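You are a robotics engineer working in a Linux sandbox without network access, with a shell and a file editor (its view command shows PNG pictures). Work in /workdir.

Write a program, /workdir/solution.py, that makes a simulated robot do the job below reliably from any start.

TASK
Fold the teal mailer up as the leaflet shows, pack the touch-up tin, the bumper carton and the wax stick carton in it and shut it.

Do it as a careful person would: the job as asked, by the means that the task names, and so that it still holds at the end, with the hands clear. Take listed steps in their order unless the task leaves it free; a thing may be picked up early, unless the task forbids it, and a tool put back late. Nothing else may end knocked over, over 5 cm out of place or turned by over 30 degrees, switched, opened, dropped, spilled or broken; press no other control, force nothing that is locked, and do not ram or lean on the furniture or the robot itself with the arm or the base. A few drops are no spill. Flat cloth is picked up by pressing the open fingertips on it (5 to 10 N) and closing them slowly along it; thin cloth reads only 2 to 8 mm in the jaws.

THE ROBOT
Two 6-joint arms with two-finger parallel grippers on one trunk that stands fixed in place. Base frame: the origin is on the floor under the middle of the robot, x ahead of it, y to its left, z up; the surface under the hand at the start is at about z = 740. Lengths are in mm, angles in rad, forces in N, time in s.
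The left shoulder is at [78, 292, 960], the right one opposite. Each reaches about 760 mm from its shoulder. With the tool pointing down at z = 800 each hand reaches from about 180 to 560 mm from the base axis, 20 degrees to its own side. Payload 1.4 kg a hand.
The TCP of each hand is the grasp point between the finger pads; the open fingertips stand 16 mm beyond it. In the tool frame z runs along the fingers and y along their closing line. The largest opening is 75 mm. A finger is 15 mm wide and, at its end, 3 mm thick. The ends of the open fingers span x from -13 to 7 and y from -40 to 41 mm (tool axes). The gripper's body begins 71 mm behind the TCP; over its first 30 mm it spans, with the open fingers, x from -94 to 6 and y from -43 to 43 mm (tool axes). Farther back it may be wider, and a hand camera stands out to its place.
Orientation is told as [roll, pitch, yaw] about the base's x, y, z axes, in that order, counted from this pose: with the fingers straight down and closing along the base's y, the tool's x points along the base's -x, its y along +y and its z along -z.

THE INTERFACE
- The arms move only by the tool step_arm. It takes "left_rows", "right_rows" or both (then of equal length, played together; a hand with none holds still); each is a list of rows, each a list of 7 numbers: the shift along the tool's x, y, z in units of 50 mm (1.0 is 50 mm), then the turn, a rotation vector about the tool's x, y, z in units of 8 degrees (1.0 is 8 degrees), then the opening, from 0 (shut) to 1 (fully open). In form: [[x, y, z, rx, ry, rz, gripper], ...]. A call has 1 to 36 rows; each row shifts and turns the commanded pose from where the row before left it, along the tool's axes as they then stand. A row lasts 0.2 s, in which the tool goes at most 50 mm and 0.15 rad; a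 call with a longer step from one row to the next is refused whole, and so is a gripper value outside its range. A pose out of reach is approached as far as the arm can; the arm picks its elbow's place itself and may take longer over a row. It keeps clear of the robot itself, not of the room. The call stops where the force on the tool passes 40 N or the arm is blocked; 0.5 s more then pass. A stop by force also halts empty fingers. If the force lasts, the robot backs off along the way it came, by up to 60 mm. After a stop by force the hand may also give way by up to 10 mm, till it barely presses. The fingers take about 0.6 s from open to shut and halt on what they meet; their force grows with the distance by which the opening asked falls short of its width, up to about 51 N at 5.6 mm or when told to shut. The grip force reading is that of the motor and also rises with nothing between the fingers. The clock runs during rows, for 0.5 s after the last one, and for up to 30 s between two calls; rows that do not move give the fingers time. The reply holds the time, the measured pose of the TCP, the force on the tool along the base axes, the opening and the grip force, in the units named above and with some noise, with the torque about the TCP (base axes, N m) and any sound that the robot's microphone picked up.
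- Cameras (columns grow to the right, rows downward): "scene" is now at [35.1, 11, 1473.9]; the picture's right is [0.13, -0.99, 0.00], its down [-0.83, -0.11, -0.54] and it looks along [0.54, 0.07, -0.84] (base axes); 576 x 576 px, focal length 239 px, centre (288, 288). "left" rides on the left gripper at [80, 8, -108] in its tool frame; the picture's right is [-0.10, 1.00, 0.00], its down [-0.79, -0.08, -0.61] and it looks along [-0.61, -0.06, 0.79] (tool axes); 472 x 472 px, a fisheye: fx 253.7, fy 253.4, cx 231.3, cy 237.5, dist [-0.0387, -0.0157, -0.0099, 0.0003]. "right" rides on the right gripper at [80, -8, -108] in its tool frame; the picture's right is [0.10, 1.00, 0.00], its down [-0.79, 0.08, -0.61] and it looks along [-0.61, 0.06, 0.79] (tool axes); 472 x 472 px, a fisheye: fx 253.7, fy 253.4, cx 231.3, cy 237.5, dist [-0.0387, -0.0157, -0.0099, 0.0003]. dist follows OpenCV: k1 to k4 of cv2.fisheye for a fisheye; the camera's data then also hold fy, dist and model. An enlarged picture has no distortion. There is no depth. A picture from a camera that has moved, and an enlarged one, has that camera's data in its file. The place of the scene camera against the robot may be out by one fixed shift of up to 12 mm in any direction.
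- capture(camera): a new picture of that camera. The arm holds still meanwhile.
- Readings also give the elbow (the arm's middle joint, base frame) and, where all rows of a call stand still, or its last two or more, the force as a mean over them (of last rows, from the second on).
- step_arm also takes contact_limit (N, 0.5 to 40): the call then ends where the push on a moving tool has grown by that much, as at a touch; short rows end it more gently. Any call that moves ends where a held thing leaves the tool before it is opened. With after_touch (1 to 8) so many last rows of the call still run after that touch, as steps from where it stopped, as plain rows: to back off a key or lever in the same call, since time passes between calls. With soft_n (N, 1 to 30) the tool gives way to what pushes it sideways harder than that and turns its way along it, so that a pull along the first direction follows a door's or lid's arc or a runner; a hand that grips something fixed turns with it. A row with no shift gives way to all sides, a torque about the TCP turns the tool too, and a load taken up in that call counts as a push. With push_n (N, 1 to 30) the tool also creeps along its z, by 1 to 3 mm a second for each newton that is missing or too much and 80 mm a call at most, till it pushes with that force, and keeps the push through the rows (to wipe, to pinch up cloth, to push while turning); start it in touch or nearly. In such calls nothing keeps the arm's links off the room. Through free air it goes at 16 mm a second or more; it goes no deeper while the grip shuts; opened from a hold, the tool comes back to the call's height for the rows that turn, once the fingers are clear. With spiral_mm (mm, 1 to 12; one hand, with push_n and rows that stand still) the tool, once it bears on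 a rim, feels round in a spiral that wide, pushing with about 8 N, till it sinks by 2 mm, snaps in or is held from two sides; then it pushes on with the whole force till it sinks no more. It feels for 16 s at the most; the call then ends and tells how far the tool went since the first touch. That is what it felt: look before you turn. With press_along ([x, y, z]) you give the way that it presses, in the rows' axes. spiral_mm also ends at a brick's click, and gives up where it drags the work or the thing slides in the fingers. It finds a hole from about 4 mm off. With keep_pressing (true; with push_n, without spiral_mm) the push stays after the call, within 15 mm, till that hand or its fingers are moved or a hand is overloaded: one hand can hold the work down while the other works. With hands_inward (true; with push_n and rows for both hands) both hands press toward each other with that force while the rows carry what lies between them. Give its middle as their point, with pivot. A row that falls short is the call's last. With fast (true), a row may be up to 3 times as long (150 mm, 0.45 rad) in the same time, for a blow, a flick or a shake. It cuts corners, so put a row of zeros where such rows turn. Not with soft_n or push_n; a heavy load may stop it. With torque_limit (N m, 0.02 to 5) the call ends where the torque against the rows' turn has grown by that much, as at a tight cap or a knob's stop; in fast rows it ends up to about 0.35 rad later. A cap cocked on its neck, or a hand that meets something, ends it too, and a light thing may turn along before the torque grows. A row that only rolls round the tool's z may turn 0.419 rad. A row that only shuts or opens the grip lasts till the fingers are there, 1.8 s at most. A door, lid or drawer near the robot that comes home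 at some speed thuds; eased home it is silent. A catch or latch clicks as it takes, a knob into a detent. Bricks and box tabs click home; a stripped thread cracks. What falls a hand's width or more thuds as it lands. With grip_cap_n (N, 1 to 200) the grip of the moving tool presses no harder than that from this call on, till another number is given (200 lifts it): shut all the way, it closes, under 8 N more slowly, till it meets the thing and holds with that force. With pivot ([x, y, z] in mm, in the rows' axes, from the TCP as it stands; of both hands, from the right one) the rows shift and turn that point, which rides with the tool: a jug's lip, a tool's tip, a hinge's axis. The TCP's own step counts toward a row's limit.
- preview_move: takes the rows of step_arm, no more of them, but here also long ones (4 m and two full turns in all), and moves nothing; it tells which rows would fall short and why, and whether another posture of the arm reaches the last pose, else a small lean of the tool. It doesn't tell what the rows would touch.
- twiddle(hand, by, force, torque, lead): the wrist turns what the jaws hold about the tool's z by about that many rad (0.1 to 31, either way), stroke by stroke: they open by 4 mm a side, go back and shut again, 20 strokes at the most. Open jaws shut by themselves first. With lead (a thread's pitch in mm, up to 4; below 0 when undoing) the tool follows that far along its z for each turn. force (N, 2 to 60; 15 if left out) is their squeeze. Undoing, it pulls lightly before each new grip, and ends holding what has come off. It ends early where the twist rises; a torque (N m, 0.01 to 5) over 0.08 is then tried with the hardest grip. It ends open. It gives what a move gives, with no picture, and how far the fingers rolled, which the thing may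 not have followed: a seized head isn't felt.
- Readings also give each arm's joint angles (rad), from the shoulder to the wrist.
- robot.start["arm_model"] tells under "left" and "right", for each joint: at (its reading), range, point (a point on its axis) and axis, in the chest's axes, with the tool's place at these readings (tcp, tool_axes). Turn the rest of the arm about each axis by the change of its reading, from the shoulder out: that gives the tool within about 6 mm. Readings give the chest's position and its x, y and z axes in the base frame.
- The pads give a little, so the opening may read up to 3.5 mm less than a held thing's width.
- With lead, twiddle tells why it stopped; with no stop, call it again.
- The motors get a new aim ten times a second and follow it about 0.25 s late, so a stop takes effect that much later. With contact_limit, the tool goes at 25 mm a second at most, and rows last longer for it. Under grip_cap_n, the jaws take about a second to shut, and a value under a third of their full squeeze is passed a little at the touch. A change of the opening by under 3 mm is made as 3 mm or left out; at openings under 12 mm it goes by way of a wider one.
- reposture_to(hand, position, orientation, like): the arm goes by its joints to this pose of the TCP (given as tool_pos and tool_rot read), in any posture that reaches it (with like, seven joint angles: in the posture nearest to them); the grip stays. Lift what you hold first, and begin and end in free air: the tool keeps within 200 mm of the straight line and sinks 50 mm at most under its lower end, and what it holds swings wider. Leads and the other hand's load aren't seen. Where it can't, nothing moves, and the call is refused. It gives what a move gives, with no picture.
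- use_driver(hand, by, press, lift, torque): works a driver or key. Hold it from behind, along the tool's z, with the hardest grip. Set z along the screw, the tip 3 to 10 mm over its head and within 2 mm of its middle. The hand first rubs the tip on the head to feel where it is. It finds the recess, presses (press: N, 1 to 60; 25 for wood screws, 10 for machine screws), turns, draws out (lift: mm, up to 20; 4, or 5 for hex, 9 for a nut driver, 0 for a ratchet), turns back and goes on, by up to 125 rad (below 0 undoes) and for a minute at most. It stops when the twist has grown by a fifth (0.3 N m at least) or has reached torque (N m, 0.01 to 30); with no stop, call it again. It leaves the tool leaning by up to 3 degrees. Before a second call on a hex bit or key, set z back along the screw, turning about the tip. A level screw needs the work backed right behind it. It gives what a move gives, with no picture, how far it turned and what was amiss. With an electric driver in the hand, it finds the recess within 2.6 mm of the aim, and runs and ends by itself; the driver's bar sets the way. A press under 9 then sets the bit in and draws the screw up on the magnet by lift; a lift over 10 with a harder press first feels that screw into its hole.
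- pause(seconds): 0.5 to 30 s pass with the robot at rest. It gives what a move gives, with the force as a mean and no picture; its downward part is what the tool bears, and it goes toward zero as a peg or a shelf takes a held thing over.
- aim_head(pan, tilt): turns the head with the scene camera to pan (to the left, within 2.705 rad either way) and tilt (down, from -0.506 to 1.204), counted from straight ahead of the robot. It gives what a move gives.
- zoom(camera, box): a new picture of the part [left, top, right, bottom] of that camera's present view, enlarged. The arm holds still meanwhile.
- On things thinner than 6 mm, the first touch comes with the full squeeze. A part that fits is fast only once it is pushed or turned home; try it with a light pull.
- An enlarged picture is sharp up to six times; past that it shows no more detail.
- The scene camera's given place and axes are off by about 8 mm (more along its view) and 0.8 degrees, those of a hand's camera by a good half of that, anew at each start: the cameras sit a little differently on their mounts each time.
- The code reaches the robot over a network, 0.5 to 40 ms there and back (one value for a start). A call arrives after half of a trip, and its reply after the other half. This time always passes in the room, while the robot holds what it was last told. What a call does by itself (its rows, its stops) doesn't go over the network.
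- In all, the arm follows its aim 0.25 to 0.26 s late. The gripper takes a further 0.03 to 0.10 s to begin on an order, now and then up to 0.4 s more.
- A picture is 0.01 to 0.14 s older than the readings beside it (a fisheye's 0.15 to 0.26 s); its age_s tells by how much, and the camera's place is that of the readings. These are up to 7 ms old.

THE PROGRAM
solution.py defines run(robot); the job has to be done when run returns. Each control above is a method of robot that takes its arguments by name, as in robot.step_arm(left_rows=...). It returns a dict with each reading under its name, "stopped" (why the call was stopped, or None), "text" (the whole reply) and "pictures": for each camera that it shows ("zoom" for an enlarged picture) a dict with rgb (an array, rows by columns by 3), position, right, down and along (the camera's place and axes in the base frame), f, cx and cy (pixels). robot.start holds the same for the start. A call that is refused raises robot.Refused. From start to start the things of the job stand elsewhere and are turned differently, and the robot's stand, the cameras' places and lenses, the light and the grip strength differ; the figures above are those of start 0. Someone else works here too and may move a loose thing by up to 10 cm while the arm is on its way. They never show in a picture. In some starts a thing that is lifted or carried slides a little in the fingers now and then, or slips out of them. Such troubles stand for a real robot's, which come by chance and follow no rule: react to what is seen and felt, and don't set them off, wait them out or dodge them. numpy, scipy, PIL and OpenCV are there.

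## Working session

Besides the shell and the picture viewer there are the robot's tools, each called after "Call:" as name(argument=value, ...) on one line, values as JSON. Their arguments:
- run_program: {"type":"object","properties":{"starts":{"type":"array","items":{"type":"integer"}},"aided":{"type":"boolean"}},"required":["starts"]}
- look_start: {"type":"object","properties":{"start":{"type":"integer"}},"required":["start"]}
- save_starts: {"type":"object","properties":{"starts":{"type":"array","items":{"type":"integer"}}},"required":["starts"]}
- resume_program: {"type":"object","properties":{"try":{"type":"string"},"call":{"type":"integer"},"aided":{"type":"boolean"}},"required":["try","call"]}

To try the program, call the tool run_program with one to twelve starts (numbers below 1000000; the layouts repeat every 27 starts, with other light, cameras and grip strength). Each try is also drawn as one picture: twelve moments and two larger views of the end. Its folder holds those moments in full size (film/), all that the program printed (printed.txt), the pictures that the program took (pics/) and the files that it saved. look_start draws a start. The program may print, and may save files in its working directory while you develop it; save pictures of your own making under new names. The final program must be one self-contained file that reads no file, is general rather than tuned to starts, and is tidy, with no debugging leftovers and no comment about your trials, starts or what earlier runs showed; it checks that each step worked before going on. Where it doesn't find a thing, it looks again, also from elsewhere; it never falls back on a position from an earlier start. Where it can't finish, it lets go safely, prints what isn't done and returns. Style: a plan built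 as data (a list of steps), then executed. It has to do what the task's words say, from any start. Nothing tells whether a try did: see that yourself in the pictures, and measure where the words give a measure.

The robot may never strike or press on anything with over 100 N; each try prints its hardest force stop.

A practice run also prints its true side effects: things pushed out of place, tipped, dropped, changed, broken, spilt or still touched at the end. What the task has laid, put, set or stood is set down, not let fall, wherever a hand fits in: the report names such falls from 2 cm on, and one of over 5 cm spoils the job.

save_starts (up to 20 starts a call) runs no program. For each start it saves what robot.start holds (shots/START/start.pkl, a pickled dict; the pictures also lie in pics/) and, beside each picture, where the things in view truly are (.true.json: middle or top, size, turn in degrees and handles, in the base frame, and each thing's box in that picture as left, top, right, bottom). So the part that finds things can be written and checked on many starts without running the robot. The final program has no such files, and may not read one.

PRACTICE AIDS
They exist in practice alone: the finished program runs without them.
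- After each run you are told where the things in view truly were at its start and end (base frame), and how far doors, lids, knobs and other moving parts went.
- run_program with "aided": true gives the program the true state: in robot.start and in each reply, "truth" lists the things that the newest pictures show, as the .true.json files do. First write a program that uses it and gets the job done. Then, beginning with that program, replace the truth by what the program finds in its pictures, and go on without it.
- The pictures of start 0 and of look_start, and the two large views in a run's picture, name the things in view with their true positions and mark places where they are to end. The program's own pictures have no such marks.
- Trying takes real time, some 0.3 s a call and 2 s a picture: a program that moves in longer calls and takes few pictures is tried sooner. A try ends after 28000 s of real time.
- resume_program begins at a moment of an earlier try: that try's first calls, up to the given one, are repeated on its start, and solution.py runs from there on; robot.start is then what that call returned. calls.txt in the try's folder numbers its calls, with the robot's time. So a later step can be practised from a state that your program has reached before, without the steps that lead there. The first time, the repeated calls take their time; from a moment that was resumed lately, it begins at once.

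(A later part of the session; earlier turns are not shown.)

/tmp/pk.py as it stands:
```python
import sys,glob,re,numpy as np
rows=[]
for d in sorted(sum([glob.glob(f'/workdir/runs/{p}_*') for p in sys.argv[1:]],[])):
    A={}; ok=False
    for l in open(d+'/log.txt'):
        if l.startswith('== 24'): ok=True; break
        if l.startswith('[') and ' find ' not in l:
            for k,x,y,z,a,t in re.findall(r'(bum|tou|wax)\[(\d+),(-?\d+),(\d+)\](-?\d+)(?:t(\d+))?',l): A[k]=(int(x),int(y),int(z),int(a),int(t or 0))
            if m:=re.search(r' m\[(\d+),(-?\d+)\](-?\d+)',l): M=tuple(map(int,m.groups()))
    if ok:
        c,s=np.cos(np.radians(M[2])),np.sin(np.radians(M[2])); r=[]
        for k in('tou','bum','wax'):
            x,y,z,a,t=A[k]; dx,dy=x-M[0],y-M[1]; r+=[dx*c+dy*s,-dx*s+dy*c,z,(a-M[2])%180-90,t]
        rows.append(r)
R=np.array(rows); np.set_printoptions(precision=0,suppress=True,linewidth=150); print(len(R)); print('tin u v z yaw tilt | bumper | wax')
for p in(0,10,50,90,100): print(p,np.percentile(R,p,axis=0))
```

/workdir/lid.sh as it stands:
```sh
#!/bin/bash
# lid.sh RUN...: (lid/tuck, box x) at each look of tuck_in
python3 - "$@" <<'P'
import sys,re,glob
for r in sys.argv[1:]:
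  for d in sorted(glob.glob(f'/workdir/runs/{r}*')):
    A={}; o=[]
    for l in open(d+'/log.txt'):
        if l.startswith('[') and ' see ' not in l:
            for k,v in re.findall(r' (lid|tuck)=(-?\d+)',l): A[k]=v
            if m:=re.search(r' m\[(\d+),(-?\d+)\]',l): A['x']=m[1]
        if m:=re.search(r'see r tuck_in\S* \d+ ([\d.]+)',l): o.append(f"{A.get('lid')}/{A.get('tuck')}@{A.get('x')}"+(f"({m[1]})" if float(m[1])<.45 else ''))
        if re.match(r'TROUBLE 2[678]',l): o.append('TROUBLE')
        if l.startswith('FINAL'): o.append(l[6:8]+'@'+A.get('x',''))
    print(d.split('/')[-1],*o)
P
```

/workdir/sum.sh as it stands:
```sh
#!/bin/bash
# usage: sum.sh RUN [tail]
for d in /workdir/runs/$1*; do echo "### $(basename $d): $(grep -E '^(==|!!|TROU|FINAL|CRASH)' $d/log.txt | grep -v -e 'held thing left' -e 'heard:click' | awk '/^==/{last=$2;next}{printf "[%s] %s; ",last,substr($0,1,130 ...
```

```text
truly, parts that move: teal mailer right front ear turns from 90 (shut) to 0 (open) degrees: -0 at the start, -77.8 to 155.1 on the way, 89.5 at the end; teal mailer right wall top turns from 90 (shut) to 0 (open) degrees: 0 at the start, -0.6 to 99.5 on the way, 80.6 at the end; teal mailer right outer wall turns from 90 (shut) to 0 (open) degrees: -0 at the start, -0.2 to 90.4 on the way, 89.7 at the end; teal mailer right inner wall turns from 90 (shut) to 0 (open) degrees: 0 at the start, 0 to 107.7 on the way, 98.7 at the end; teal mailer left outer wall turns from 90 (shut) to 0 (open) degrees: -0 at the start, -3.6 to 90.4 on the way, 89.7 at the end; teal mailer left wall top turns from 90 (shut) to 0 (open) degrees: 0 at the start, -1.2 to 99.1 on the way, 80.9 at the end; teal mailer left back ear turns from 90 (shut) to 0 (open) degrees: 0 at the start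, -77.5 to 151.9 on the way, 89.5 at the end; teal mailer left inner wall turns from 90 (shut) to 0 (open) degrees: 0 at the start, 0 to 109.8 on the way, 98.4 at the end

start 86: the program ran to its end; ended at 1076 s after 640 calls; force stops 0; side effects: none; picture: runs/132_start86/film.png
truly, at the start (base frame, mm): teal mailer middle [317.0, 143.0, 741.0], turned -59.0 degrees; touch-up tin middle [342.0, 491.0, 751.0], turned 169.0 degrees; teal mailer inside top [320.0, 145.0, 743.0], turned -59.0 degrees; bumper carton middle [548.0, 14.0, 750.0], turned 15.0 degrees; wax stick carton middle [410.0, -204.0, 749.0], turned -118.0 degrees; teal mailer right front ear middle [304.0, -11.0, 741.0], turned to -0.0 degrees (shut 90.0, open 0.0); teal mailer left lid wing middle [412.0, 336.0, 741.0], turned to 0.0 degrees (shut 90.0, open 0.0); teal mailer left back ear middle [330.0, 296.0, 741.0], turned to 0.0 degrees (shut 90.0, open 0.0); teal mailer front wall middle [239.0, 96.0, 741.0], turned to 0.0 degrees (shut 90.0, open 0.0); teal mailer right outer wall middle [387.0, 24.0, 741.0], turned to -0.0 degrees (shut 90.0, open 0.0); teal mailer right wall top middle [406.0, -8.0, 741.0], turned to 0.0 degrees (shut 90.0, open 0.0); teal mailer left wall top middle [227.0, 294.0, 741.0], turned to 0.0 degrees (shut 90.0, open 0.0); teal mailer left outer wall middle [246.0, 261.0, 741.0], turned to -0.0 degrees (shut 90.0, open 0.0); teal mailer left inner wall middle [208.0, 326.0, 741.0], turned to 0.0 degrees (shut 90.0, open 0.0); teal mailer right inner wall middle [426.0, -40.0, 741.0], turned to 0.0 degrees (shut 90.0, open 0.0); teal mailer lid middle [472.0, 235.0, 741.0], turned to -0.0 degrees (shut 90.0, open 0.0)
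truly, at the end (base frame, mm): teal mailer middle [357.0, 6.0, 741.0], turned -91.0 degrees; touch-up tin middle [350.0, 64.0, 754.0], turned 108.0 degrees; teal mailer inside top [361.0, 6.0, 743.0], turned -91.0 degrees; bumper carton middle [357.0, -2.0, 753.0], turned -1.0 degrees; wax stick carton middle [359.0, -60.0, 752.0], turned -179.0 degrees; teal mailer left wall top middle [358.0, 107.0, 811.0], turned to 80.4 degrees (shut 90.0, open 0.0); teal mailer left front ear middle [327.0, 107.0, 775.0], turned to 89.5 degrees (shut 90.0, open 0.0); teal mailer left outer wall middle [358.0, 110.0, 776.0], turned to 89.7 degrees (shut 90.0, open 0.0); teal mailer right wall top middle [356.0, -94.0, 811.0], turned to 80.6 degrees (shut 90.0, open 0.0); teal mailer left inner wall middle [358.0, 103.0, 778.0], turned to 98.9 degrees (shut 90.0, open 0.0); teal mailer left lid wing middle [360.0, 97.0, 783.0], turned to 93.7 degrees (shut 90.0, open 0.0); teal mailer right front ear middle [324.0, -93.0, 775.0], turned to 89.5 degrees (shut 90.0, open 0.0); teal mailer right outer wall middle [356.0, -97.0, 776.0], turned to 89.7 degrees (shut 90.0, open 0.0); teal mailer right inner wall middle [356.0, -90.0, 778.0], turned to 98.7 degrees (shut 90.0, open 0.0); teal mailer right lid wing middle [358.0, -84.0, 783.0], turned to 94.7 degrees (shut 90.0, open 0.0)
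truly, parts that move: teal mailer right front ear turns from 90 (shut) to 0 (open) degrees: -0 at the start, -77.9 to 160.4 on the way, 89.5 at the end; teal mailer left lid wing turns from 90 (shut) to 0 (open) degrees: 0 at the start, 0 to 166.8 on the way, 93.7 at the end; teal mailer left back ear turns from 90 (shut) to 0 (open) degrees: 0 at the start, -78.8 to 154.8 on the way, 89.5 at the end; teal mailer front wall turns from 90 (shut) to 0 (open) degrees: 0 at the start, 0 to 162.6 on the way, 89.4 at the end; teal mailer right outer wall turns from 90 (shut) to 0 (open) degrees: -0 at the start, -0.3 to 90.5 on the way, 89.7 at the end; teal mailer right wall top turns from 90 (shut) to 0 (open) degrees: 0 at the start, -0.6 to 99.2 on the way, 80.6 at the end; teal mailer left wall top turns from 90 (shut) to 0 (open) degrees: 0 at the start, -0.9 to 99.2 on the way, 80.4 at the end; teal mailer left outer wall turns from 90 (shut) to 0 (open) degrees: -0 at the start, -3.4 to 90.4 on the way, 89.7 at the end

start 87: the program ran to its end; ended at 1106 s after 643 calls; force stops 0; side effects: none; picture: runs/132_start87/film.png
truly, at the start (base frame, mm): teal mailer middle [474.0, -93.0, 741.0], turned 34.0 degrees; touch-up tin middle [476.0, 261.0, 751.0], turned 165.0 degrees; teal mailer inside top [472.0, -90.0, 743.0], turned 34.0 degrees; bumper carton middle [509.0, -363.0, 750.0], turned -17.0 degrees; wax stick carton middle [647.0, -328.0, 749.0], turned -174.0 degrees; teal mailer tuck flap middle [326.0, 128.0, 741.0], turned to -0.0 degrees (shut 90.0, open 0.0); teal mailer lid middle [374.0, 57.0, 741.0], turned to -0.0 degrees (shut 90.0, open 0.0); teal mailer left lid wing middle [276.0, -8.0, 741.0], turned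 to 0.0 degrees (shut 90.0, open 0.0); teal mailer back wall middle [423.0, -17.0, 741.0], turned to -0.0 degrees (shut 90.0, open 0.0); teal mailer left inner wall middle [297.0, -211.0, 741.0], turned to 0.0 degrees (shut 90.0, open 0.0); teal mailer right lid wing middle [472.0, 122.0, 741.0], turned to 0.0 degrees (shut 90.0, open 0.0); teal mailer left back ear middle [320.0, -88.0, 741.0], turned to 0.0 degrees (shut 90.0, open 0.0); teal mailer left wall top middle [328.0, -191.0, 741.0], turned to 0.0 degrees (shut 90.0, open 0.0); teal mailer left front ear middle [420.0, -237.0, 741.0], turned to -0.0 degrees (shut 90.0, open 0.0); teal mailer left outer wall middle [359.0, -170.0, 741.0], turned to -0.0 degrees (shut 90.0, open 0.0); teal mailer right back ear middle [528.0, 51.0, 741.0], turned to 0.0 degrees (shut 90.0, open 0.0)
truly, at the end (base frame, mm): teal mailer middle [402.0, 3.0, 741.0], turned -92.0 degrees; touch-up tin middle [406.0, 61.0, 754.0], turned 170.0 degrees; teal mailer inside top [406.0, 3.0, 743.0], turned -92.0 degrees; bumper carton middle [402.0, -5.0, 753.0], turned -1.0 degrees; wax stick carton middle [398.0, -63.0, 752.0], turned 179.0 degrees; teal mailer right wall top middle [398.0, -97.0, 811.0], turned to 80.5 degrees (shut 90.0, open 0.0); teal mailer right front ear middle [367.0, -96.0, 775.0], turned to 89.5 degrees (shut 90.0, open 0.0); teal mailer left wall top middle [405.0, 103.0, 811.0], turned to 80.9 degrees (shut 90.0, open 0.0); teal mailer left front ear middle [373.0, 104.0, 775.0], turned to 89.5 degrees (shut 90.0, open 0.0); teal mailer right outer wall middle [398.0, -100.0, 776.0], turned to 89.7 degrees (shut 90.0, open 0.0); teal mailer left outer wall middle [405.0, 107.0, 776.0], turned to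 89.7 degrees (shut 90.0, open 0.0); teal mailer right inner wall middle [398.0, -93.0, 778.0], turned to 98.8 degrees (shut 90.0, open 0.0); teal mailer left inner wall middle [405.0, 100.0, 778.0], turned to 98.4 degrees (shut 90.0, open 0.0); teal mailer right lid wing middle [400.0, -86.0, 783.0], turned to 96.1 degrees (shut 90.0, open 0.0); teal mailer left lid wing middle [406.0, 94.0, 783.0], turned to 92.4 degrees (shut 90.0, open 0.0)
truly, parts that move: teal mailer tuck flap turns from 90 (shut) to 0 (open) degrees: -0 at the start, -0.5 to 115 on the way, 88.1 at the end; teal mailer lid turns from 90 (shut) to 0 (open) degrees: -0 at the start, -5.7 to 91.5 on the way, 91.5 at the end; teal mailer left lid wing turns from 90 (shut) to 0 (open) degrees: 0 at the start, 0 to 161.2 on the way, 92.4 at the end; teal mailer back wall turns from 90 (shut) to 0 (open) degrees: -0 at the start, -0 to 162.3 on the way, 90.9 at the end; teal mailer left inner wall turns from 90 (shut) to 0 (open) degrees: 0 at the start, 0 to 107.6 on the way, 98.4 at the end; teal mailer right lid wing turns from 90 (shut) to 0 (open) degrees: 0 at the start, -26 to 167.4 on the way, 96.1 at the end; teal mailer left back ear turns from 90 (shut) to 0 (open) degrees: 0 at the start, -78.1 to 151.6 on the way, 89.5 at the end; teal mailer left wall top turns from 90 (shut) to 0 (open) degrees: 0 at the start, -0.8 to 99.1 on the way, 80.9 at the end

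start 88: the program ran to its end; ended at 1071 s after 620 calls; force stops 0; side effects: none; picture: runs/132_start88/film.png
truly, at the start (base frame, mm): teal mailer middle [358.0, 160.0, 741.0], turned -87.0 degrees; touch-up tin middle [506.0, 486.0, 751.0], turned 120.0 degrees; teal mailer inside top [362.0, 161.0, 743.0], turned -87.0 degrees; bumper carton middle [511.0, -163.0, 750.0], turned -87.0 degrees; wax stick carton middle [586.0, -21.0, 749.0], turned -147.0 degrees; teal mailer left outer wall middle [350.0, 298.0, 741.0], turned to -0.0 degrees (shut 90.0, open 0.0); teal mailer left front ear middle [261.0, 280.0, 741.0], turned to -0.0 degrees (shut 90.0, open 0.0); teal mailer front wall middle [268.0, 155.0, 741.0], turned to 0.0 degrees (shut 90.0, open 0.0); teal mailer left wall top middle [348.0, 336.0, 741.0], turned to 0.0 degrees (shut 90.0, open 0.0); teal mailer left back ear middle [440.0, 291.0, 741.0], turned to 0.0 degrees (shut 90.0, open 0.0); teal mailer left inner wall middle [345.0, 373.0, 741.0], turned to 0.0 degrees (shut 90.0, open 0.0); teal mailer back wall middle [449.0, 166.0, 741.0], turned to -0.0 degrees (shut 90.0, open 0.0); teal mailer right front ear middle [276.0, 30.0, 741.0], turned to -0.0 degrees (shut 90.0, open 0.0); teal mailer right outer wall middle [366.0, 23.0, 741.0], turned to -0.0 degrees (shut 90.0, open 0.0); teal mailer left lid wing middle [531.0, 289.0, 741.0], turned to 0.0 degrees (shut 90.0, open 0.0); teal mailer lid middle [538.0, 171.0, 741.0], turned to -0.0 degrees (shut 90.0, open 0.0)
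truly, at the end (base frame, mm): teal mailer middle [401.0, -3.0, 741.0], turned -90.0 degrees; touch-up tin middle [408.0, 51.0, 754.0], turned 98.0 degrees; teal mailer inside top [405.0, -3.0, 743.0], turned -90.0 degrees; bumper carton middle [398.0, -14.0, 753.0], turned -180.0 degrees; wax stick carton middle [403.0, -68.0, 752.0], turned -178.0 degrees; teal mailer left wall top middle [400.0, 97.0, 811.0], turned to 80.6 degrees (shut 90.0, open 0.0); teal mailer right wall top middle [402.0, -103.0, 811.0], turned to 80.5 degrees (shut 90.0, open 0.0); teal mailer left front ear middle [369.0, 97.0, 775.0], turned to 89.5 degrees (shut 90.0, open 0.0); teal mailer right front ear middle [370.0, -104.0, 775.0], turned to 89.5 degrees (shut 90.0, open 0.0); teal mailer left outer wall middle [400.0, 100.0, 776.0], turned to 89.7 degrees (shut 90.0, open 0.0); teal mailer right outer wall middle [402.0, -107.0, 776.0], turned to 89.7 degrees (shut 90.0, open 0.0); teal mailer left inner wall middle [400.0, 93.0, 778.0], turned to 98.7 degrees (shut 90.0, open 0.0); teal mailer right inner wall middle [402.0, -100.0, 778.0], turned to 98.8 degrees (shut 90.0, open 0.0); teal mailer left lid wing middle [402.0, 86.0, 783.0], turned to 96.8 degrees (shut 90.0, open 0.0); teal mailer right lid wing middle [404.0, -92.0, 783.0], turned to 96.8 degrees (shut 90.0, open 0.0)
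truly, parts that move: teal mailer left outer wall turns from 90 (shut) to 0 (open) degrees: -0 at the start, -3.3 to 90.4 on the way, 89.7 at the end; teal mailer left front ear turns from 90 (shut) to 0 (open) degrees: -0 at the start, -77.7 to 160.2 on the way, 89.5 at the end; teal mailer front wall turns from 90 (shut) to 0 (open) degrees: 0 at the start, 0 to 162.6 on the way, 89.4 at the end; teal mailer left wall top turns from 90 (shut) to 0 (open) degrees: 0 at the start, -0.8 to 99.2 on the way, 80.6 at the end; teal mailer left back ear turns from 90 (shut) to 0 (open) degrees: 0 at the start, -78.2 to 149.4 on the way, 89.5 at the end; teal mailer left inner wall turns from 90 (shut) to 0 (open) degrees: 0 at the start, 0 to 110.1 on the way, 98.7 at the end; teal mailer back wall turns from 90 (shut) to 0 (open) degrees: -0 at the start, -0 to 162.3 on the way, 90.9 at the end; teal mailer right front ear turns from 90 (shut) to 0 (open) degrees: -0 at the start, -77.7 to 158 on the way, 89.5 at the end

start 89: the program ran to its end; ended at 1094 s after 637 calls; force stops 0; side effects: none; picture: runs/132_start89/film.png
truly, at the start (base frame, mm): teal mailer middle [523.0, 59.0, 741.0], turned 59.0 degrees; touch-up tin middle [547.0, 517.0, 751.0], turned -33.0 degrees; teal mailer inside top [519.0, 61.0, 743.0], turned 59.0 degrees; bumper carton middle [380.0, -231.0, 750.0], turned -100.0 degrees; wax stick carton middle [605.0, -267.0, 749.0], turned 40.0 degrees; teal mailer left inner wall middle [413.0, -123.0, 741.0], turned to 0.0 degrees (shut 90.0, open 0.0); teal mailer left wall top middle [432.0, -91.0, 741.0], turned to 0.0 degrees (shut 90.0, open 0.0); teal mailer left back ear middle [381.0, -1.0, 741.0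], turned to 0.0 degrees (shut 90.0, open 0.0); teal mailer left outer wall middle [451.0, -59.0, 741.0], turned to -0.0 degrees (shut 90.0, open 0.0); teal mailer left lid wing middle [308.0, 52.0, 741.0], turned to 0.0 degrees (shut 90.0, open 0.0); teal mailer tuck flap middle [295.0, 197.0, 741.0], turned to -0.0 degrees (shut 90.0, open 0.0); teal mailer lid middle [368.0, 153.0, 741.0], turned to -0.0 degrees (shut 90.0, open 0.0); teal mailer left front ear middle [535.0, -94.0, 741.0], turned to -0.0 degrees (shut 90.0, open 0.0); teal mailer back wall middle [445.0, 106.0, 741.0], turned to -0.0 degrees (shut 90.0, open 0.0); teal mailer right lid wing middle [429.0, 253.0, 741.0], turned to 0.0 degrees (shut 90.0, open 0.0); teal mailer right back ear middle [511.0, 213.0, 741.0], turned to 0.0 degrees (shut 90.0, open 0.0)
truly, at the end (base frame, mm): teal mailer middle [426.0, 3.0, 741.0], turned -89.0 degrees; touch-up tin middle [428.0, 55.0, 754.0], turned -58.0 degrees; teal mailer inside top [430.0, 3.0, 743.0], turned -89.0 degrees; bumper carton middle [427.0, -7.0, 753.0], turned -180.0 degrees; wax stick carton middle [434.0, -64.0, 752.0], turned 0.0 degrees; teal mailer right wall top middle [427.0, -97.0, 811.0], turned to 81.0 degrees (shut 90.0, open 0.0); teal mailer right front ear middle [395.0, -98.0, 775.0], turned to 89.5 degrees (shut 90.0, open 0.0); teal mailer left wall top middle [424.0, 103.0, 811.0], turned to 80.5 degrees (shut 90.0, open 0.0); teal mailer left front ear middle [392.0, 102.0, 775.0], turned to 89.5 degrees (shut 90.0, open 0.0); teal mailer right outer wall middle [427.0, -101.0, 776.0], turned to 89.7 degrees (shut 90.0, open 0.0); teal mailer left outer wall middle [424.0, 106.0, 776.0], turned to 89.7 degrees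 (shut 90.0, open 0.0); teal mailer right inner wall middle [427.0, -94.0, 778.0], turned to 98.3 degrees (shut 90.0, open 0.0); teal mailer left inner wall middle [424.0, 99.0, 778.0], turned to 98.8 degrees (shut 90.0, open 0.0); teal mailer right lid wing middle [428.0, -87.0, 783.0], turned to 95.8 degrees (shut 90.0, open 0.0); teal mailer left lid wing middle [426.0, 92.0, 783.0], turned to 97.0 degrees (shut 90.0, open 0.0)
truly, parts that move: teal mailer left inner wall turns from 90 (shut) to 0 (open) degrees: 0 at the start, 0 to 109.8 on the way, 98.8 at the end; teal mailer left wall top turns from 90 (shut) to 0 (open) degrees: 0 at the start, -0.7 to 99.1 on the way, 80.5 at the end; teal mailer left back ear turns from 90 (shut) to 0 (open) degrees: 0 at the start, -78.8 to 156.7 on the way, 89.5 at the end; teal mailer left outer wall turns from 90 (shut) to 0 (open) degrees: -0 at the start, -2.9 to 90.4 on the way, 89.7 at the end; teal mailer left lid wing turns from 90 (shut) to 0 (open) degrees: 0 at the start, 0 to 169.2 on the way, 97 at the end; teal mailer tuck flap turns from 90 (shut) to 0 (open) degrees: -0 at the start, -1.1 to 114.9 on the way, 88.1 at the end; teal mailer lid turns from 90 (shut) to 0 (open) degrees: -0 at the start, -6.1 to 91.5 on the way, 91.5 at the end; teal mailer left front ear turns from 90 (shut) to 0 (open) degrees: -0 at the start, -77.6 to 157.9 on the way, 89.5 at the end

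start 90: the program ran to its end; ended at 1161 s after 695 calls; force stops 0; side effects: none; picture: runs/132_start90/film.png
truly, at the start (base frame, mm): teal mailer middle [257.0, 43.0, 741.0], turned -77.0 degrees; touch-up tin middle [395.0, 390.0, 751.0], turned 66.0 degrees; teal mailer inside top [261.0, 44.0, 743.0], turned -77.0 degrees; bumper carton middle [407.0, -277.0, 750.0], turned -168.0 degrees; wax stick carton middle [563.0, -113.0, 749.0], turned -24.0 degrees; teal mailer right outer wall middle [289.0, -91.0, 741.0], turned to -0.0 degrees (shut 90.0, open 0.0); teal mailer right wall top middle [297.0, -128.0, 741.0], turned to 0.0 degrees (shut 90.0, open 0.0); teal mailer left back ear middle [315.0, 186.0, 741.0], turned to 0.0 degrees (shut 90.0, open 0.0); teal mailer right inner wall middle [306.0, -164.0, 741.0], turned to 0.0 degrees (shut 90.0, open 0.0); teal mailer right back ear middle [373.0, -58.0, 741.0], turned to 0.0 degrees (shut 90.0, open 0.0); teal mailer back wall middle [346.0, 64.0, 741.0], turned to -0.0 degrees (shut 90.0, open 0.0); teal mailer left outer wall middle [225.0, 177.0, 741.0], turned to -0.0 degrees (shut 90.0, open 0.0); teal mailer right front ear middle [199.0, -99.0, 741.0], turned to -0.0 degrees (shut 90.0, open 0.0); teal mailer left lid wing middle [405.0, 199.0, 741.0], turned to 0.0 degrees (shut 90.0, open 0.0); teal mailer left wall top middle [216.0, 214.0, 741.0], turned to 0.0 degrees (shut 90.0, open 0.0); teal mailer lid middle [433.0, 85.0, 741.0], turned to -0.0 degrees (shut 90.0, open 0.0)
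truly, at the end (base frame, mm): teal mailer middle [369.0, 7.0, 741.0], turned -89.0 degrees; touch-up tin middle [373.0, 63.0, 754.0], turned 50.0 degrees; bumper carton middle [368.0, -2.0, 753.0], turned -179.0 degrees; wax stick carton middle [369.0, -59.0, 752.0], turned 2.0 degrees; teal mailer left wall top middle [367.0, 107.0, 811.0], turned to 80.4 degrees (shut 90.0, open 0.0); teal mailer left outer wall middle [367.0, 110.0, 776.0], turned to 89.7 degrees (shut 90.0, open 0.0); teal mailer right wall top middle [371.0, -93.0, 811.0], turned to 80.5 degrees (shut 90.0, open 0.0); teal mailer left inner wall middle [367.0, 103.0, 778.0], turned to 99.0 degrees (shut 90.0, open 0.0); teal mailer left lid wing middle [369.0, 98.0, 783.0], turned to 93.3 degrees (shut 90.0, open 0.0); teal mailer right outer wall middle [371.0, -96.0, 776.0], turned to 89.7 degrees (shut 90.0, open 0.0); teal mailer right inner wall middle [370.0, -89.0, 778.0], turned to 98.8 degrees (shut 90.0, open 0.0); teal mailer right lid wing middle [372.0, -83.0, 783.0], turned to 94.0 degrees (shut 90.0, open 0.0)
truly, parts that move: teal mailer right outer wall turns from 90 (shut) to 0 (open) degrees: -0 at the start, -0 to 90.4 on the way, 89.7 at the end; teal mailer right wall top turns from 90 (shut) to 0 (open) degrees: 0 at the start, -0.9 to 99.4 on the way, 80.5 at the end; teal mailer left back ear turns from 90 (shut) to 0 (open) degrees: 0 at the start, -77.6 to 151.8 on the way, 89.5 at the end; teal mailer right inner wall turns from 90 (shut) to 0 (open) degrees: 0 at the start, 0 to 108.7 on the way, 98.8 at the end; teal mailer right back ear turns from 90 (shut) to 0 (open) degrees: 0 at the start, -77.6 to 162.3 on the way, 89.5 at the end; teal mailer back wall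 turns from 90 (shut) to 0 (open) degrees: -0 at the start, -0 to 162.2 on the way, 90.9 at the end; teal mailer left outer wall turns from 90 (shut) to 0 (open) degrees: -0 at the start, -3.3 to 90.4 on the way, 89.7 at the end; teal mailer right front ear turns from 90 (shut) to 0 (open) degrees: -0 at the start, -78.1 to 159.4 on the way, 89.5 at the end
Trouble in the step "bend the tuck flap": a hand was held up.

start 91: the program ran to its end; ended at 1033 s after 593 calls; force stops 0; side effects: none; picture: runs/132_start91/film.png
truly, at the start (base frame, mm): teal mailer middle [319.0, 81.0, 741.0], turned -74.0 degrees; touch-up tin middle [418.0, 450.0, 751.0], turned 75.0 degrees; teal mailer inside top [323.0, 82.0, 743.0], turned -74.0 degrees; bumper carton middle [340.0, -258.0, 750.0], turned -55.0 degrees; wax stick carton middle [598.0, -184.0, 749.0], turned -23.0 degrees; teal mailer right wall top middle [366.0, -88.0, 741.0], turned to 0.0 degrees (shut 90.0, open 0.0); teal mailer right outer wall middle [356.0, -52.0, 741.0], turned to -0.0 degrees (shut 90.0, open 0.0); teal mailer right front ear middle [266.0, -63.0, 741.0], turned to -0.0 degrees (shut 90.0, open 0.0); teal mailer right inner wall middle [376.0, -124.0, 741.0], turned to 0.0 degrees (shut 90.0, open 0.0); teal mailer right back ear middle [439.0, -15.0, 741.0], turned to 0.0 degrees (shut 90.0, open 0.0); teal mailer left outer wall middle [282.0, 214.0, 741.0], turned to -0.0 degrees (shut 90.0, open 0.0); teal mailer front wall middle [231.0, 57.0, 741.0], turned to 0.0 degrees (shut 90.0, open 0.0); teal mailer left back ear middle [371.0, 226.0, 741.0], turned to 0.0 degrees (shut 90.0, open 0.0); teal mailer left wall top middle [271.0, 251.0,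 741.0], turned to 0.0 degrees (shut 90.0, open 0.0); teal mailer left front ear middle [199.0, 178.0, 741.0], turned to -0.0 degrees (shut 90.0, open 0.0); teal mailer back wall middle [407.0, 106.0, 741.0], turned to -0.0 degrees (shut 90.0, open 0.0)
truly, at the end (base frame, mm): teal mailer middle [412.0, -5.0, 741.0], turned -94.0 degrees; touch-up tin middle [416.0, 46.0, 754.0], turned 47.0 degrees; teal mailer inside top [416.0, -6.0, 743.0], turned -94.0 degrees; bumper carton middle [409.0, -15.0, 753.0], turned -3.0 degrees; wax stick carton middle [407.0, -72.0, 752.0], turned -4.0 degrees; teal mailer right wall top middle [406.0, -105.0, 811.0], turned to 80.3 degrees (shut 90.0, open 0.0); teal mailer right front ear middle [375.0, -103.0, 775.0], turned to 89.5 degrees (shut 90.0, open 0.0); teal mailer left front ear middle [387.0, 97.0, 775.0], turned to 89.5 degrees (shut 90.0, open 0.0); teal mailer left wall top middle [419.0, 95.0, 811.0], turned to 80.9 degrees (shut 90.0, open 0.0); teal mailer right outer wall middle [406.0, -109.0, 776.0], turned to 89.7 degrees (shut 90.0, open 0.0); teal mailer left outer wall middle [419.0, 98.0, 776.0], turned to 89.7 degrees (shut 90.0, open 0.0); teal mailer right inner wall middle [406.0, -102.0, 778.0], turned to 99.0 degrees (shut 90.0, open 0.0); teal mailer left inner wall middle [418.0, 91.0, 778.0], turned to 98.5 degrees (shut 90.0, open 0.0); teal mailer right lid wing middle [409.0, -95.0, 783.0], turned to 95.3 degrees (shut 90.0, open 0.0); teal mailer left lid wing middle [420.0, 83.0, 783.0], turned to 98.0 degrees (shut 90.0, open 0.0)
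truly, parts that move: teal mailer right wall top turns from 90 (shut) to 0 (open) degrees: 0 at the start, -1.2 to 99.5 on the way, 80.3 at the end; teal mailer right outer wall turns from 90 (shut) to 0 (open) degrees: -0 at the start, -0.3 to 90.5 on the way, 89.7 at the end; teal mailer right front ear turns from 90 (shut) to 0 (open) degrees: -0 at the start, -77.8 to 161.8 on the way, 89.5 at the end; teal mailer right inner wall turns from 90 (shut) to 0 (open) degrees: 0 at the start, 0 to 110 on the way, 99 at the end; teal mailer right back ear turns from 90 (shut) to 0 (open) degrees: 0 at the start, -77.2 to 160 on the way, 89.5 at the end; teal mailer left outer wall turns from 90 (shut) to 0 (open) degrees: -0 at the start, -2.9 to 90.4 on the way, 89.7 at the end; teal mailer front wall turns from 90 (shut) to 0 (open) degrees: 0 at the start, 0 to 162.5 on the way, 89.4 at the end; teal mailer left back ear turns from 90 (shut) to 0 (open) degrees: 0 at the start, -77.2 to 153.7 on the way, 89.5 at the end

start 92: the program ran to its end; ended at 1073 s after 629 calls; force stops 0; side effects: none; picture: runs/132_start92/film.png
truly, at the start (base frame, mm): teal mailer middle [264.0, 10.0, 741.0], turned -65.0 degrees; touch-up tin middle [365.0, 314.0, 751.0], turned 30.0 degrees; teal mailer inside top [267.0, 12.0, 743.0], turned -65.0 degrees; bumper carton middle [282.0, -309.0, 750.0], turned -162.0 degrees; wax stick carton middle [519.0, -268.0, 749.0], turned 126.0 degrees; teal mailer right inner wall middle [354.0, -183.0, 741.0], turned to 0.0 degrees (shut 90.0, open 0.0); teal mailer back wall middle [346.0, 49.0, 741.0], turned to -0.0 degrees (shut 90.0, open 0.0); teal mailer right wall top middle [338.0, -149.0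, 741.0], turned to 0.0 degrees (shut 90.0, open 0.0); teal mailer left back ear middle [292.0, 161.0, 741.0], turned to 0.0 degrees (shut 90.0, open 0.0); teal mailer right outer wall middle [322.0, -115.0, 741.0], turned to -0.0 degrees (shut 90.0, open 0.0); teal mailer lid middle [427.0, 87.0, 741.0], turned to -0.0 degrees (shut 90.0, open 0.0); teal mailer left lid wing middle [377.0, 193.0, 741.0], turned to 0.0 degrees (shut 90.0, open 0.0); teal mailer left outer wall middle [205.0, 135.0, 741.0], turned to -0.0 degrees (shut 90.0, open 0.0); teal mailer right front ear middle [236.0, -141.0, 741.0], turned to -0.0 degrees (shut 90.0, open 0.0); teal mailer left wall top middle [189.0, 169.0, 741.0], turned to 0.0 degrees (shut 90.0, open 0.0); teal mailer right back ear middle [398.0, -65.0, 741.0], turned to 0.0 degrees (shut 90.0, open 0.0)
truly, at the end (base frame, mm): teal mailer middle [431.0, 1.0, 741.0], turned -86.0 degrees; touch-up tin middle [430.0, 54.0, 754.0], turned 7.0 degrees; teal mailer inside top [435.0, 1.0, 743.0], turned -86.0 degrees; bumper carton middle [432.0, -7.0, 753.0], turned -176.0 degrees; wax stick carton middle [440.0, -63.0, 752.0], turned -175.0 degrees; teal mailer right front ear middle [407.0, -101.0, 775.0], turned to 89.5 degrees (shut 90.0, open 0.0); teal mailer right wall top middle [438.0, -99.0, 811.0], turned to 80.7 degrees (shut 90.0, open 0.0); teal mailer left wall top middle [424.0, 101.0, 811.0], turned to 80.5 degrees (shut 90.0, open 0.0); teal mailer left front ear middle [392.0, 98.0, 775.0], turned to 89.5 degrees (shut 90.0, open 0.0); teal mailer right outer wall middle [439.0, -103.0, 776.0], turned to 89.7 degrees (shut 90.0, open 0.0); teal mailer left outer wall middle [424.0, 104.0, 776.0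], turned to 89.7 degrees (shut 90.0, open 0.0); teal mailer right inner wall middle [438.0, -95.0, 778.0], turned to 98.6 degrees (shut 90.0, open 0.0); teal mailer left inner wall middle [424.0, 97.0, 778.0], turned to 98.8 degrees (shut 90.0, open 0.0); teal mailer right lid wing middle [439.0, -88.0, 783.0], turned to 96.4 degrees (shut 90.0, open 0.0); teal mailer left lid wing middle [427.0, 90.0, 783.0], turned to 95.1 degrees (shut 90.0, open 0.0)
truly, parts that move: teal mailer right inner wall turns from 90 (shut) to 0 (open) degrees: 0 at the start, 0 to 109.7 on the way, 98.6 at the end; teal mailer back wall turns from 90 (shut) to 0 (open) degrees: -0 at the start, -0 to 161.9 on the way, 90.9 at the end; teal mailer right wall top turns from 90 (shut) to 0 (open) degrees: 0 at the start, -0.6 to 99 on the way, 80.7 at the end; teal mailer left back ear turns from 90 (shut) to 0 (open) degrees: 0 at the start, -76.5 to 152.7 on the way, 89.5 at the end; teal mailer right outer wall turns from 90 (shut) to 0 (open) degrees: -0 at the start, -0.2 to 90.5 on the way, 89.7 at the end; teal mailer lid turns from 90 (shut) to 0 (open) degrees: -0 at the start, -6 to 91.5 on the way, 91.5 at the end; teal mailer left lid wing turns from 90 (shut) to 0 (open) degrees: 0 at the start, -0.1 to 167.9 on the way, 95.1 at the end; teal mailer left outer wall turns from 90 (shut) to 0 (open) degrees: -0 at the start, -2.7 to 90.4 on the way, 89.7 at the end

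start 93: the program ran to its end; ended at 1115 s after 654 calls; force stops 0; side effects: none; picture: runs/132_start93/film.png
truly, at the start (base frame, mm): teal mailer middle [433.0, 77.0, 741.0], turned -55.0 degrees; touch-up tin middle [694.0, 330.0, 751.0], turned -61.0 degrees; teal mailer inside top [436.0, 79.0, 743.0], turned -55.0 degrees; bumper carton middle [468.0, -335.0, 750.0], turned 161.0 degrees; wax stick carton middle [651.0, -54.0, 749.0], turned -43.0 degrees; teal mailer left outer wall middle [353.0, 189.0, 741.0], turned to -0.0 degrees (shut 90.0, open 0.0); teal mailer left wall top middle [331.0, 220.0, 741.0], turned to 0.0 degrees (shut 90.0, open 0.0); teal mailer left front ear middle [288.0, 127.0, 741.0], turned to -0.0 degrees (shut 90.0, open 0.0); teal mailer left back ear middle [434.0, 230.0, 741.0], turned to 0.0 degrees (shut 90.0, open 0.0); teal mailer left inner wall middle [310.0, 251.0, 741.0], turned to 0.0 degrees (shut 90.0, open 0.0); teal mailer front wall middle [359.0, 24.0, 741.0], turned to 0.0 degrees (shut 90.0, open 0.0); teal mailer back wall middle [507.0, 129.0, 741.0], turned to -0.0 degrees (shut 90.0, open 0.0); teal mailer right front ear middle [432.0, -77.0, 741.0], turned to -0.0 degrees (shut 90.0, open 0.0); teal mailer left lid wing middle [512.0, 277.0, 741.0], turned to 0.0 degrees (shut 90.0, open 0.0); teal mailer lid middle [580.0, 181.0, 741.0], turned to -0.0 degrees (shut 90.0, open 0.0); teal mailer right outer wall middle [513.0, -36.0, 741.0], turned to -0.0 degrees (shut 90.0, open 0.0)
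truly, at the end (base frame, mm): teal mailer middle [390.0, 6.0, 741.0], turned -89.0 degrees; touch-up tin middle [390.0, 58.0, 754.0], turned -63.0 degrees; teal mailer inside top [394.0, 6.0, 743.0], turned -89.0 degrees; bumper carton middle [386.0, -5.0, 753.0], turned -180.0 degrees; wax stick carton middle [389.0, -66.0, 752.0], turned 2.0 degrees; teal mailer left wall top middle [388.0, 106.0, 811.0], turned to 80.5 degrees (shut 90.0, open 0.0); teal mailer left front ear middle [357.0, 105.0, 775.0], turned to 89.5 degrees (shut 90.0, open 0.0); teal mailer left outer wall middle [388.0, 109.0, 776.0], turned to 89.7 degrees (shut 90.0, open 0.0); teal mailer right wall top middle [391.0, -94.0, 811.0], turned to 81.4 degrees (shut 90.0, open 0.0); teal mailer right front ear middle [359.0, -95.0, 775.0], turned to 89.5 degrees (shut 90.0, open 0.0); teal mailer left inner wall middle [388.0, 102.0, 778.0], turned to 98.8 degrees (shut 90.0, open 0.0); teal mailer left lid wing middle [390.0, 97.0, 783.0], turned to 92.7 degrees (shut 90.0, open 0.0); teal mailer right outer wall middle [391.0, -98.0, 776.0], turned to 89.7 degrees (shut 90.0, open 0.0); teal mailer right inner wall middle [391.0, -91.0, 778.0], turned to 97.9 degrees (shut 90.0, open 0.0); teal mailer right lid wing middle [392.0, -84.0, 783.0], turned to 94.2 degrees (shut 90.0, open 0.0)
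truly, parts that move: teal mailer left outer wall turns from 90 (shut) to 0 (open) degrees: -0 at the start, -3.1 to 90.4 on the way, 89.7 at the end; teal mailer left wall top turns from 90 (shut) to 0 (open) degrees: 0 at the start, -1.1 to 99.5 on the way, 80.5 at the end; teal mailer left front ear turns from 90 (shut) to 0 (open) degrees: -0 at the start, -78.2 to 156.5 on the way, 89.5 at the end; teal mailer left back ear turns from 90 (shut) to 0 (open) degrees: 0 at the start, -77.9 to 151.1 on the way, 89.5 at the end; teal mailer left inner wall turns from 90 (shut) to 0 (open) degrees: 0 at the start, 0 to 108.4 on the way, 98.8 at the end; teal mailer front wall turns from 90 (shut) to 0 (open) degrees: 0 at the start, 0 to 162.6 on the way, 89.4 at the end; teal mailer back wall turns from 90 (shut) to 0 (open) degrees: -0 at the start, -0 to 162.3 on the way, 90.9 at the end; teal mailer right front ear turns from 90 (shut) to 0 (open) degrees: -0 at the start, -78.2 to 164.4 on the way, 89.5 at the end

start 94: the program ran to its end; ended at 881 s after 472 calls; force stops 1, the hardest at 40 N; side effects: none; picture: runs/132_start94/film.png
truly, at the start (base frame, mm): teal mailer middle [371.0, 111.0, 741.0], turned -67.0 degrees; touch-up tin middle [508.0, 403.0, 751.0], turned 65.0 degrees; teal mailer inside top [375.0, 112.0, 743.0], turned -67.0 degrees; bumper carton middle [557.0, -189.0, 750.0], turned -136.0 degrees; wax stick carton middle [659.0, -190.0, 749.0], turned -174.0 degrees; teal mailer left outer wall middle [318.0, 238.0, 741.0], turned to -0.0 degrees (shut 90.0, open 0.0); teal mailer left back ear middle [405.0, 261.0, 741.0], turned to 0.0 degrees (shut 90.0, open 0.0); teal mailer back wall middle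 [455.0, 146.0, 741.0], turned to -0.0 degrees (shut 90.0, open 0.0); teal mailer left wall top middle [303.0, 273.0, 741.0], turned to 0.0 degrees (shut 90.0, open 0.0); teal mailer left front ear middle [240.0, 191.0, 741.0], turned to -0.0 degrees (shut 90.0, open 0.0); teal mailer front wall middle [287.0, 75.0, 741.0], turned to 0.0 degrees (shut 90.0, open 0.0); teal mailer left inner wall middle [288.0, 307.0, 741.0], turned to 0.0 degrees (shut 90.0, open 0.0); teal mailer left lid wing middle [492.0, 289.0, 741.0], turned to 0.0 degrees (shut 90.0, open 0.0); teal mailer lid middle [537.0, 181.0, 741.0], turned to -0.0 degrees (shut 90.0, open 0.0); teal mailer right outer wall middle [425.0, -17.0, 741.0], turned to -0.0 degrees (shut 90.0, open 0.0); teal mailer right back ear middle [502.0, 30.0, 741.0], turned to 0.0 degrees (shut 90.0, open 0.0)
truly, at the end (base frame, mm): teal mailer middle [424.0, -50.0, 741.0], turned -84.0 degrees; touch-up tin middle [508.0, 403.0, 751.0], turned 65.0 degrees; teal mailer inside top [428.0, -49.0, 743.0], turned -84.0 degrees; bumper carton middle [567.0, -310.0, 750.0], turned 179.0 degrees; wax stick carton middle [659.0, -190.0, 749.0], turned -174.0 degrees; teal mailer right inner wall middle [445.0, -262.0, 742.0], turned to 0.0 degrees (shut 90.0, open 0.0); teal mailer right wall top middle [441.0, -225.0, 742.0], turned to -0.1 degrees (shut 90.0, open 0.0); teal mailer right front ear middle [401.0, -152.0, 776.0], turned to 90.2 degrees (shut 90.0, open 0.0); teal mailer left inner wall middle [408.0, 120.0, 828.0], turned to 2.0 degrees (shut 90.0, open 0.0); teal mailer right outer wall middle [438.0, -187.0, 742.0], turned to 0.1 degrees (shut 90.0, open 0.0); teal mailer right lid wing middle [519.0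, -157.0, 862.0], turned to 18.3 degrees (shut 90.0, open 0.0); teal mailer left wall top middle [410.0, 99.0, 797.0], turned to 3.1 degrees (shut 90.0, open 0.0); teal mailer right back ear middle [475.0, -144.0, 780.0], turned to 91.3 degrees (shut 90.0, open 0.0); teal mailer front wall middle [366.0, -55.0, 776.0], turned to 86.3 degrees (shut 90.0, open 0.0)
truly, parts that move: teal mailer left outer wall turns from 90 (shut) to 0 (open) degrees: -0 at the start, -2.9 to 92.3 on the way, 50.2 at the end; teal mailer left back ear turns from 90 (shut) to 0 (open) degrees: 0 at the start, -78.2 to 152.5 on the way, 87.2 at the end; teal mailer back wall turns from 90 (shut) to 0 (open) degrees: -0 at the start, -0 to 162.4 on the way, 73.9 at the end; teal mailer left wall top turns from 90 (shut) to 0 (open) degrees: 0 at the start, -7.9 to 15.2 on the way, 3.1 at the end; teal mailer left front ear turns from 90 (shut) to 0 (open) degrees: -0 at the start, -77 to 158.7 on the way, 91.3 at the end; teal mailer front wall turns from 90 (shut) to 0 (open) degrees: 0 at the start, 0 to 162.4 on the way, 86.3 at the end; teal mailer left inner wall turns from 90 (shut) to 0 (open) degrees: 0 at the start, -24 to 44.3 on the way, 2 at the end; teal mailer left lid wing turns from 90 (shut) to 0 (open) degrees: 0 at the start, -0.1 to 91.2 on the way, 45.6 at the end
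Trouble in the step "stand the back wall upright": the mailer is not as expected.
Trouble in the step "roll the left side wall and latch it": the card does not give way.
Trouble in the step "roll the left side wall and latch it": the mailer is not to be seen.
Trouble in the step "roll the left side wall and latch it": the mailer is not to be seen.
Trouble in the step "roll the left side wall and latch it": the mailer is not to be seen.
```

```bash
cd /workdir && ./sum.sh 132; ./lid.sh 132; python3 /tmp/pk.py 132
```

```text
### 132_start83: [28] FINAL ok lid~90 lt=81 lw=92 lid=92 rt=80 rw=96 tuck=88; last: 28
### 132_start84: [28] FINAL ok lid~88 lt=81 lw=98 lid=92 rt=81 rw=97 tuck=88; last: 28
### 132_start85: [28] FINAL ok lid~88 lt=81 lw=96 lid=92 rt=81 rw=97 tuck=88; last: 28
### 132_start86: [28] FINAL ok lid~89 lt=80 lw=94 lid=92 rt=81 rw=95 tuck=88; last: 28
### 132_start87: [28] FINAL ok lid~88 lt=81 lw=92 lid=92 rt=80 rw=96 tuck=88; last: 28
### 132_start88: [28] FINAL ok lid~90 lt=81 lw=97 lid=92 rt=80 rw=97 tuck=88; last: 28
### 132_start89: [28] FINAL ok lid~89 lt=80 lw=97 lid=92 rt=81 rw=96 tuck=88; last: 28
### 132_start90: [26] !! 576  left hand out of reach, approached as far as the arm can:row 15 (row 15: joint 3 at its end (1 is at the shoulder); short ; [26] TROUBLE 26 a hand was held up; [28] FINAL ok lid~88 lt=80 lw=93 lid=92 rt=80 rw=94 tuck=88; last: 28
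### 132_start91: [28] FINAL ok lid~88 lt=81 lw=98 lid=92 rt=80 rw=95 tuck=88; last: 28
### 132_start92: [28] FINAL ok lid~89 lt=80 lw=95 lid=92 rt=81 rw=96 tuck=88; last: 28
### 132_start93: [28] FINAL ok lid~89 lt=80 lw=93 lid=92 rt=81 rw=94 tuck=88; last: 28
### 132_start94: [14] TROUBLE 14 the mailer is not as expected; [16] TROUBLE 16 the card does not give way; [16] !! 365 stopped in row 2 (left hand): FORCE (the readings are from after the stop); [16] FINAL UNDONE roll the left side wall and latch it lid~0 lt=3 lw=46 lid=-2 rt=-0 rw=18 tuck=-0; last: 16
132_start83 2/87@414 5/110@414 16/114@414 29/114@414 41/114@414 56/111@416(0.41) 66/106@422 ok@416
132_start84 2/82@408 8/108@409 10/114@409 22/114@409 34/114@409 53/112@410(0.34) 68/105@417 ok@411
132_start85 3/81@401 10/109@401 23/115@401 37/115@403 51/114@408 69/104@416 ok@410
132_start86 4/84@403 11/105@403(0.41) 8/122@401 14/122@396 17/127@380 16/122@370 15/115@366 18/113@365 23/112@363 28/113@363 36/114@362 44/114@362 54/110@363(0.36) 66/106@364 ok@357
132_start87 3/85@398 8/110@399 20/115@399 33/115@399 47/115@401 66/106@408 ok@402
132_start88 3/84@399 6/112@399 17/115@399 28/115@399 41/115@399 58/109@402 68/104@408 ok@401
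132_start89 2/83@422 8/105@422 10/114@422 23/114@422 36/114@422 48/114@425(0.38) 64/106@432 ok@426
132_start90 TROUBLE 2/81@404 8/106@404 8/115@404 16/122@403 19/124@390 19/121@378 20/116@377 25/113@375 32/112@374 41/111@374 54/110@375 64/107@375 ok@369
132_start91 3/85@408 8/110@408 19/114@408 32/114@408 45/114@408(0.44) 61/109@413(0.42) 68/105@419 ok@412
132_start92 3/87@432 8/108@432 9/115@432 21/115@432 33/115@432 47/115@432 66/106@439 ok@431
132_start93 2/86@410 7/110@414 10/115@414 17/119@411 22/122@400 24/121@391 24/115@389 29/112@389 35/110@389 42/111@389 54/109@390(0.31) 64/106@395 ok@390
132_start94 UN@424
11
tin u v z yaw tilt | bumper | wax
0 [-56.  -7. 754. -83.   0.   7.  -4. 753.  -1.   0.  63.  -1. 752.  -1.   0.]
10 [-55.  -2. 754. -72.   0.   8.  -3. 753.   0.   0.  63.  -0. 752.   0.   0.]
50 [-53.   3. 754.  -9.   0.   9.   0. 753.   0.   0.  64.   3. 752.   1.   0.]
90 [-51.   6. 754.  49.   0.  11.   2. 753.   1.   0.  67.   8. 752.   2.   0.]
100 [-51.   8. 754.  51.   0.  11.   7. 753.   1.   0.  67.  11. 752.   2.   0.]
```

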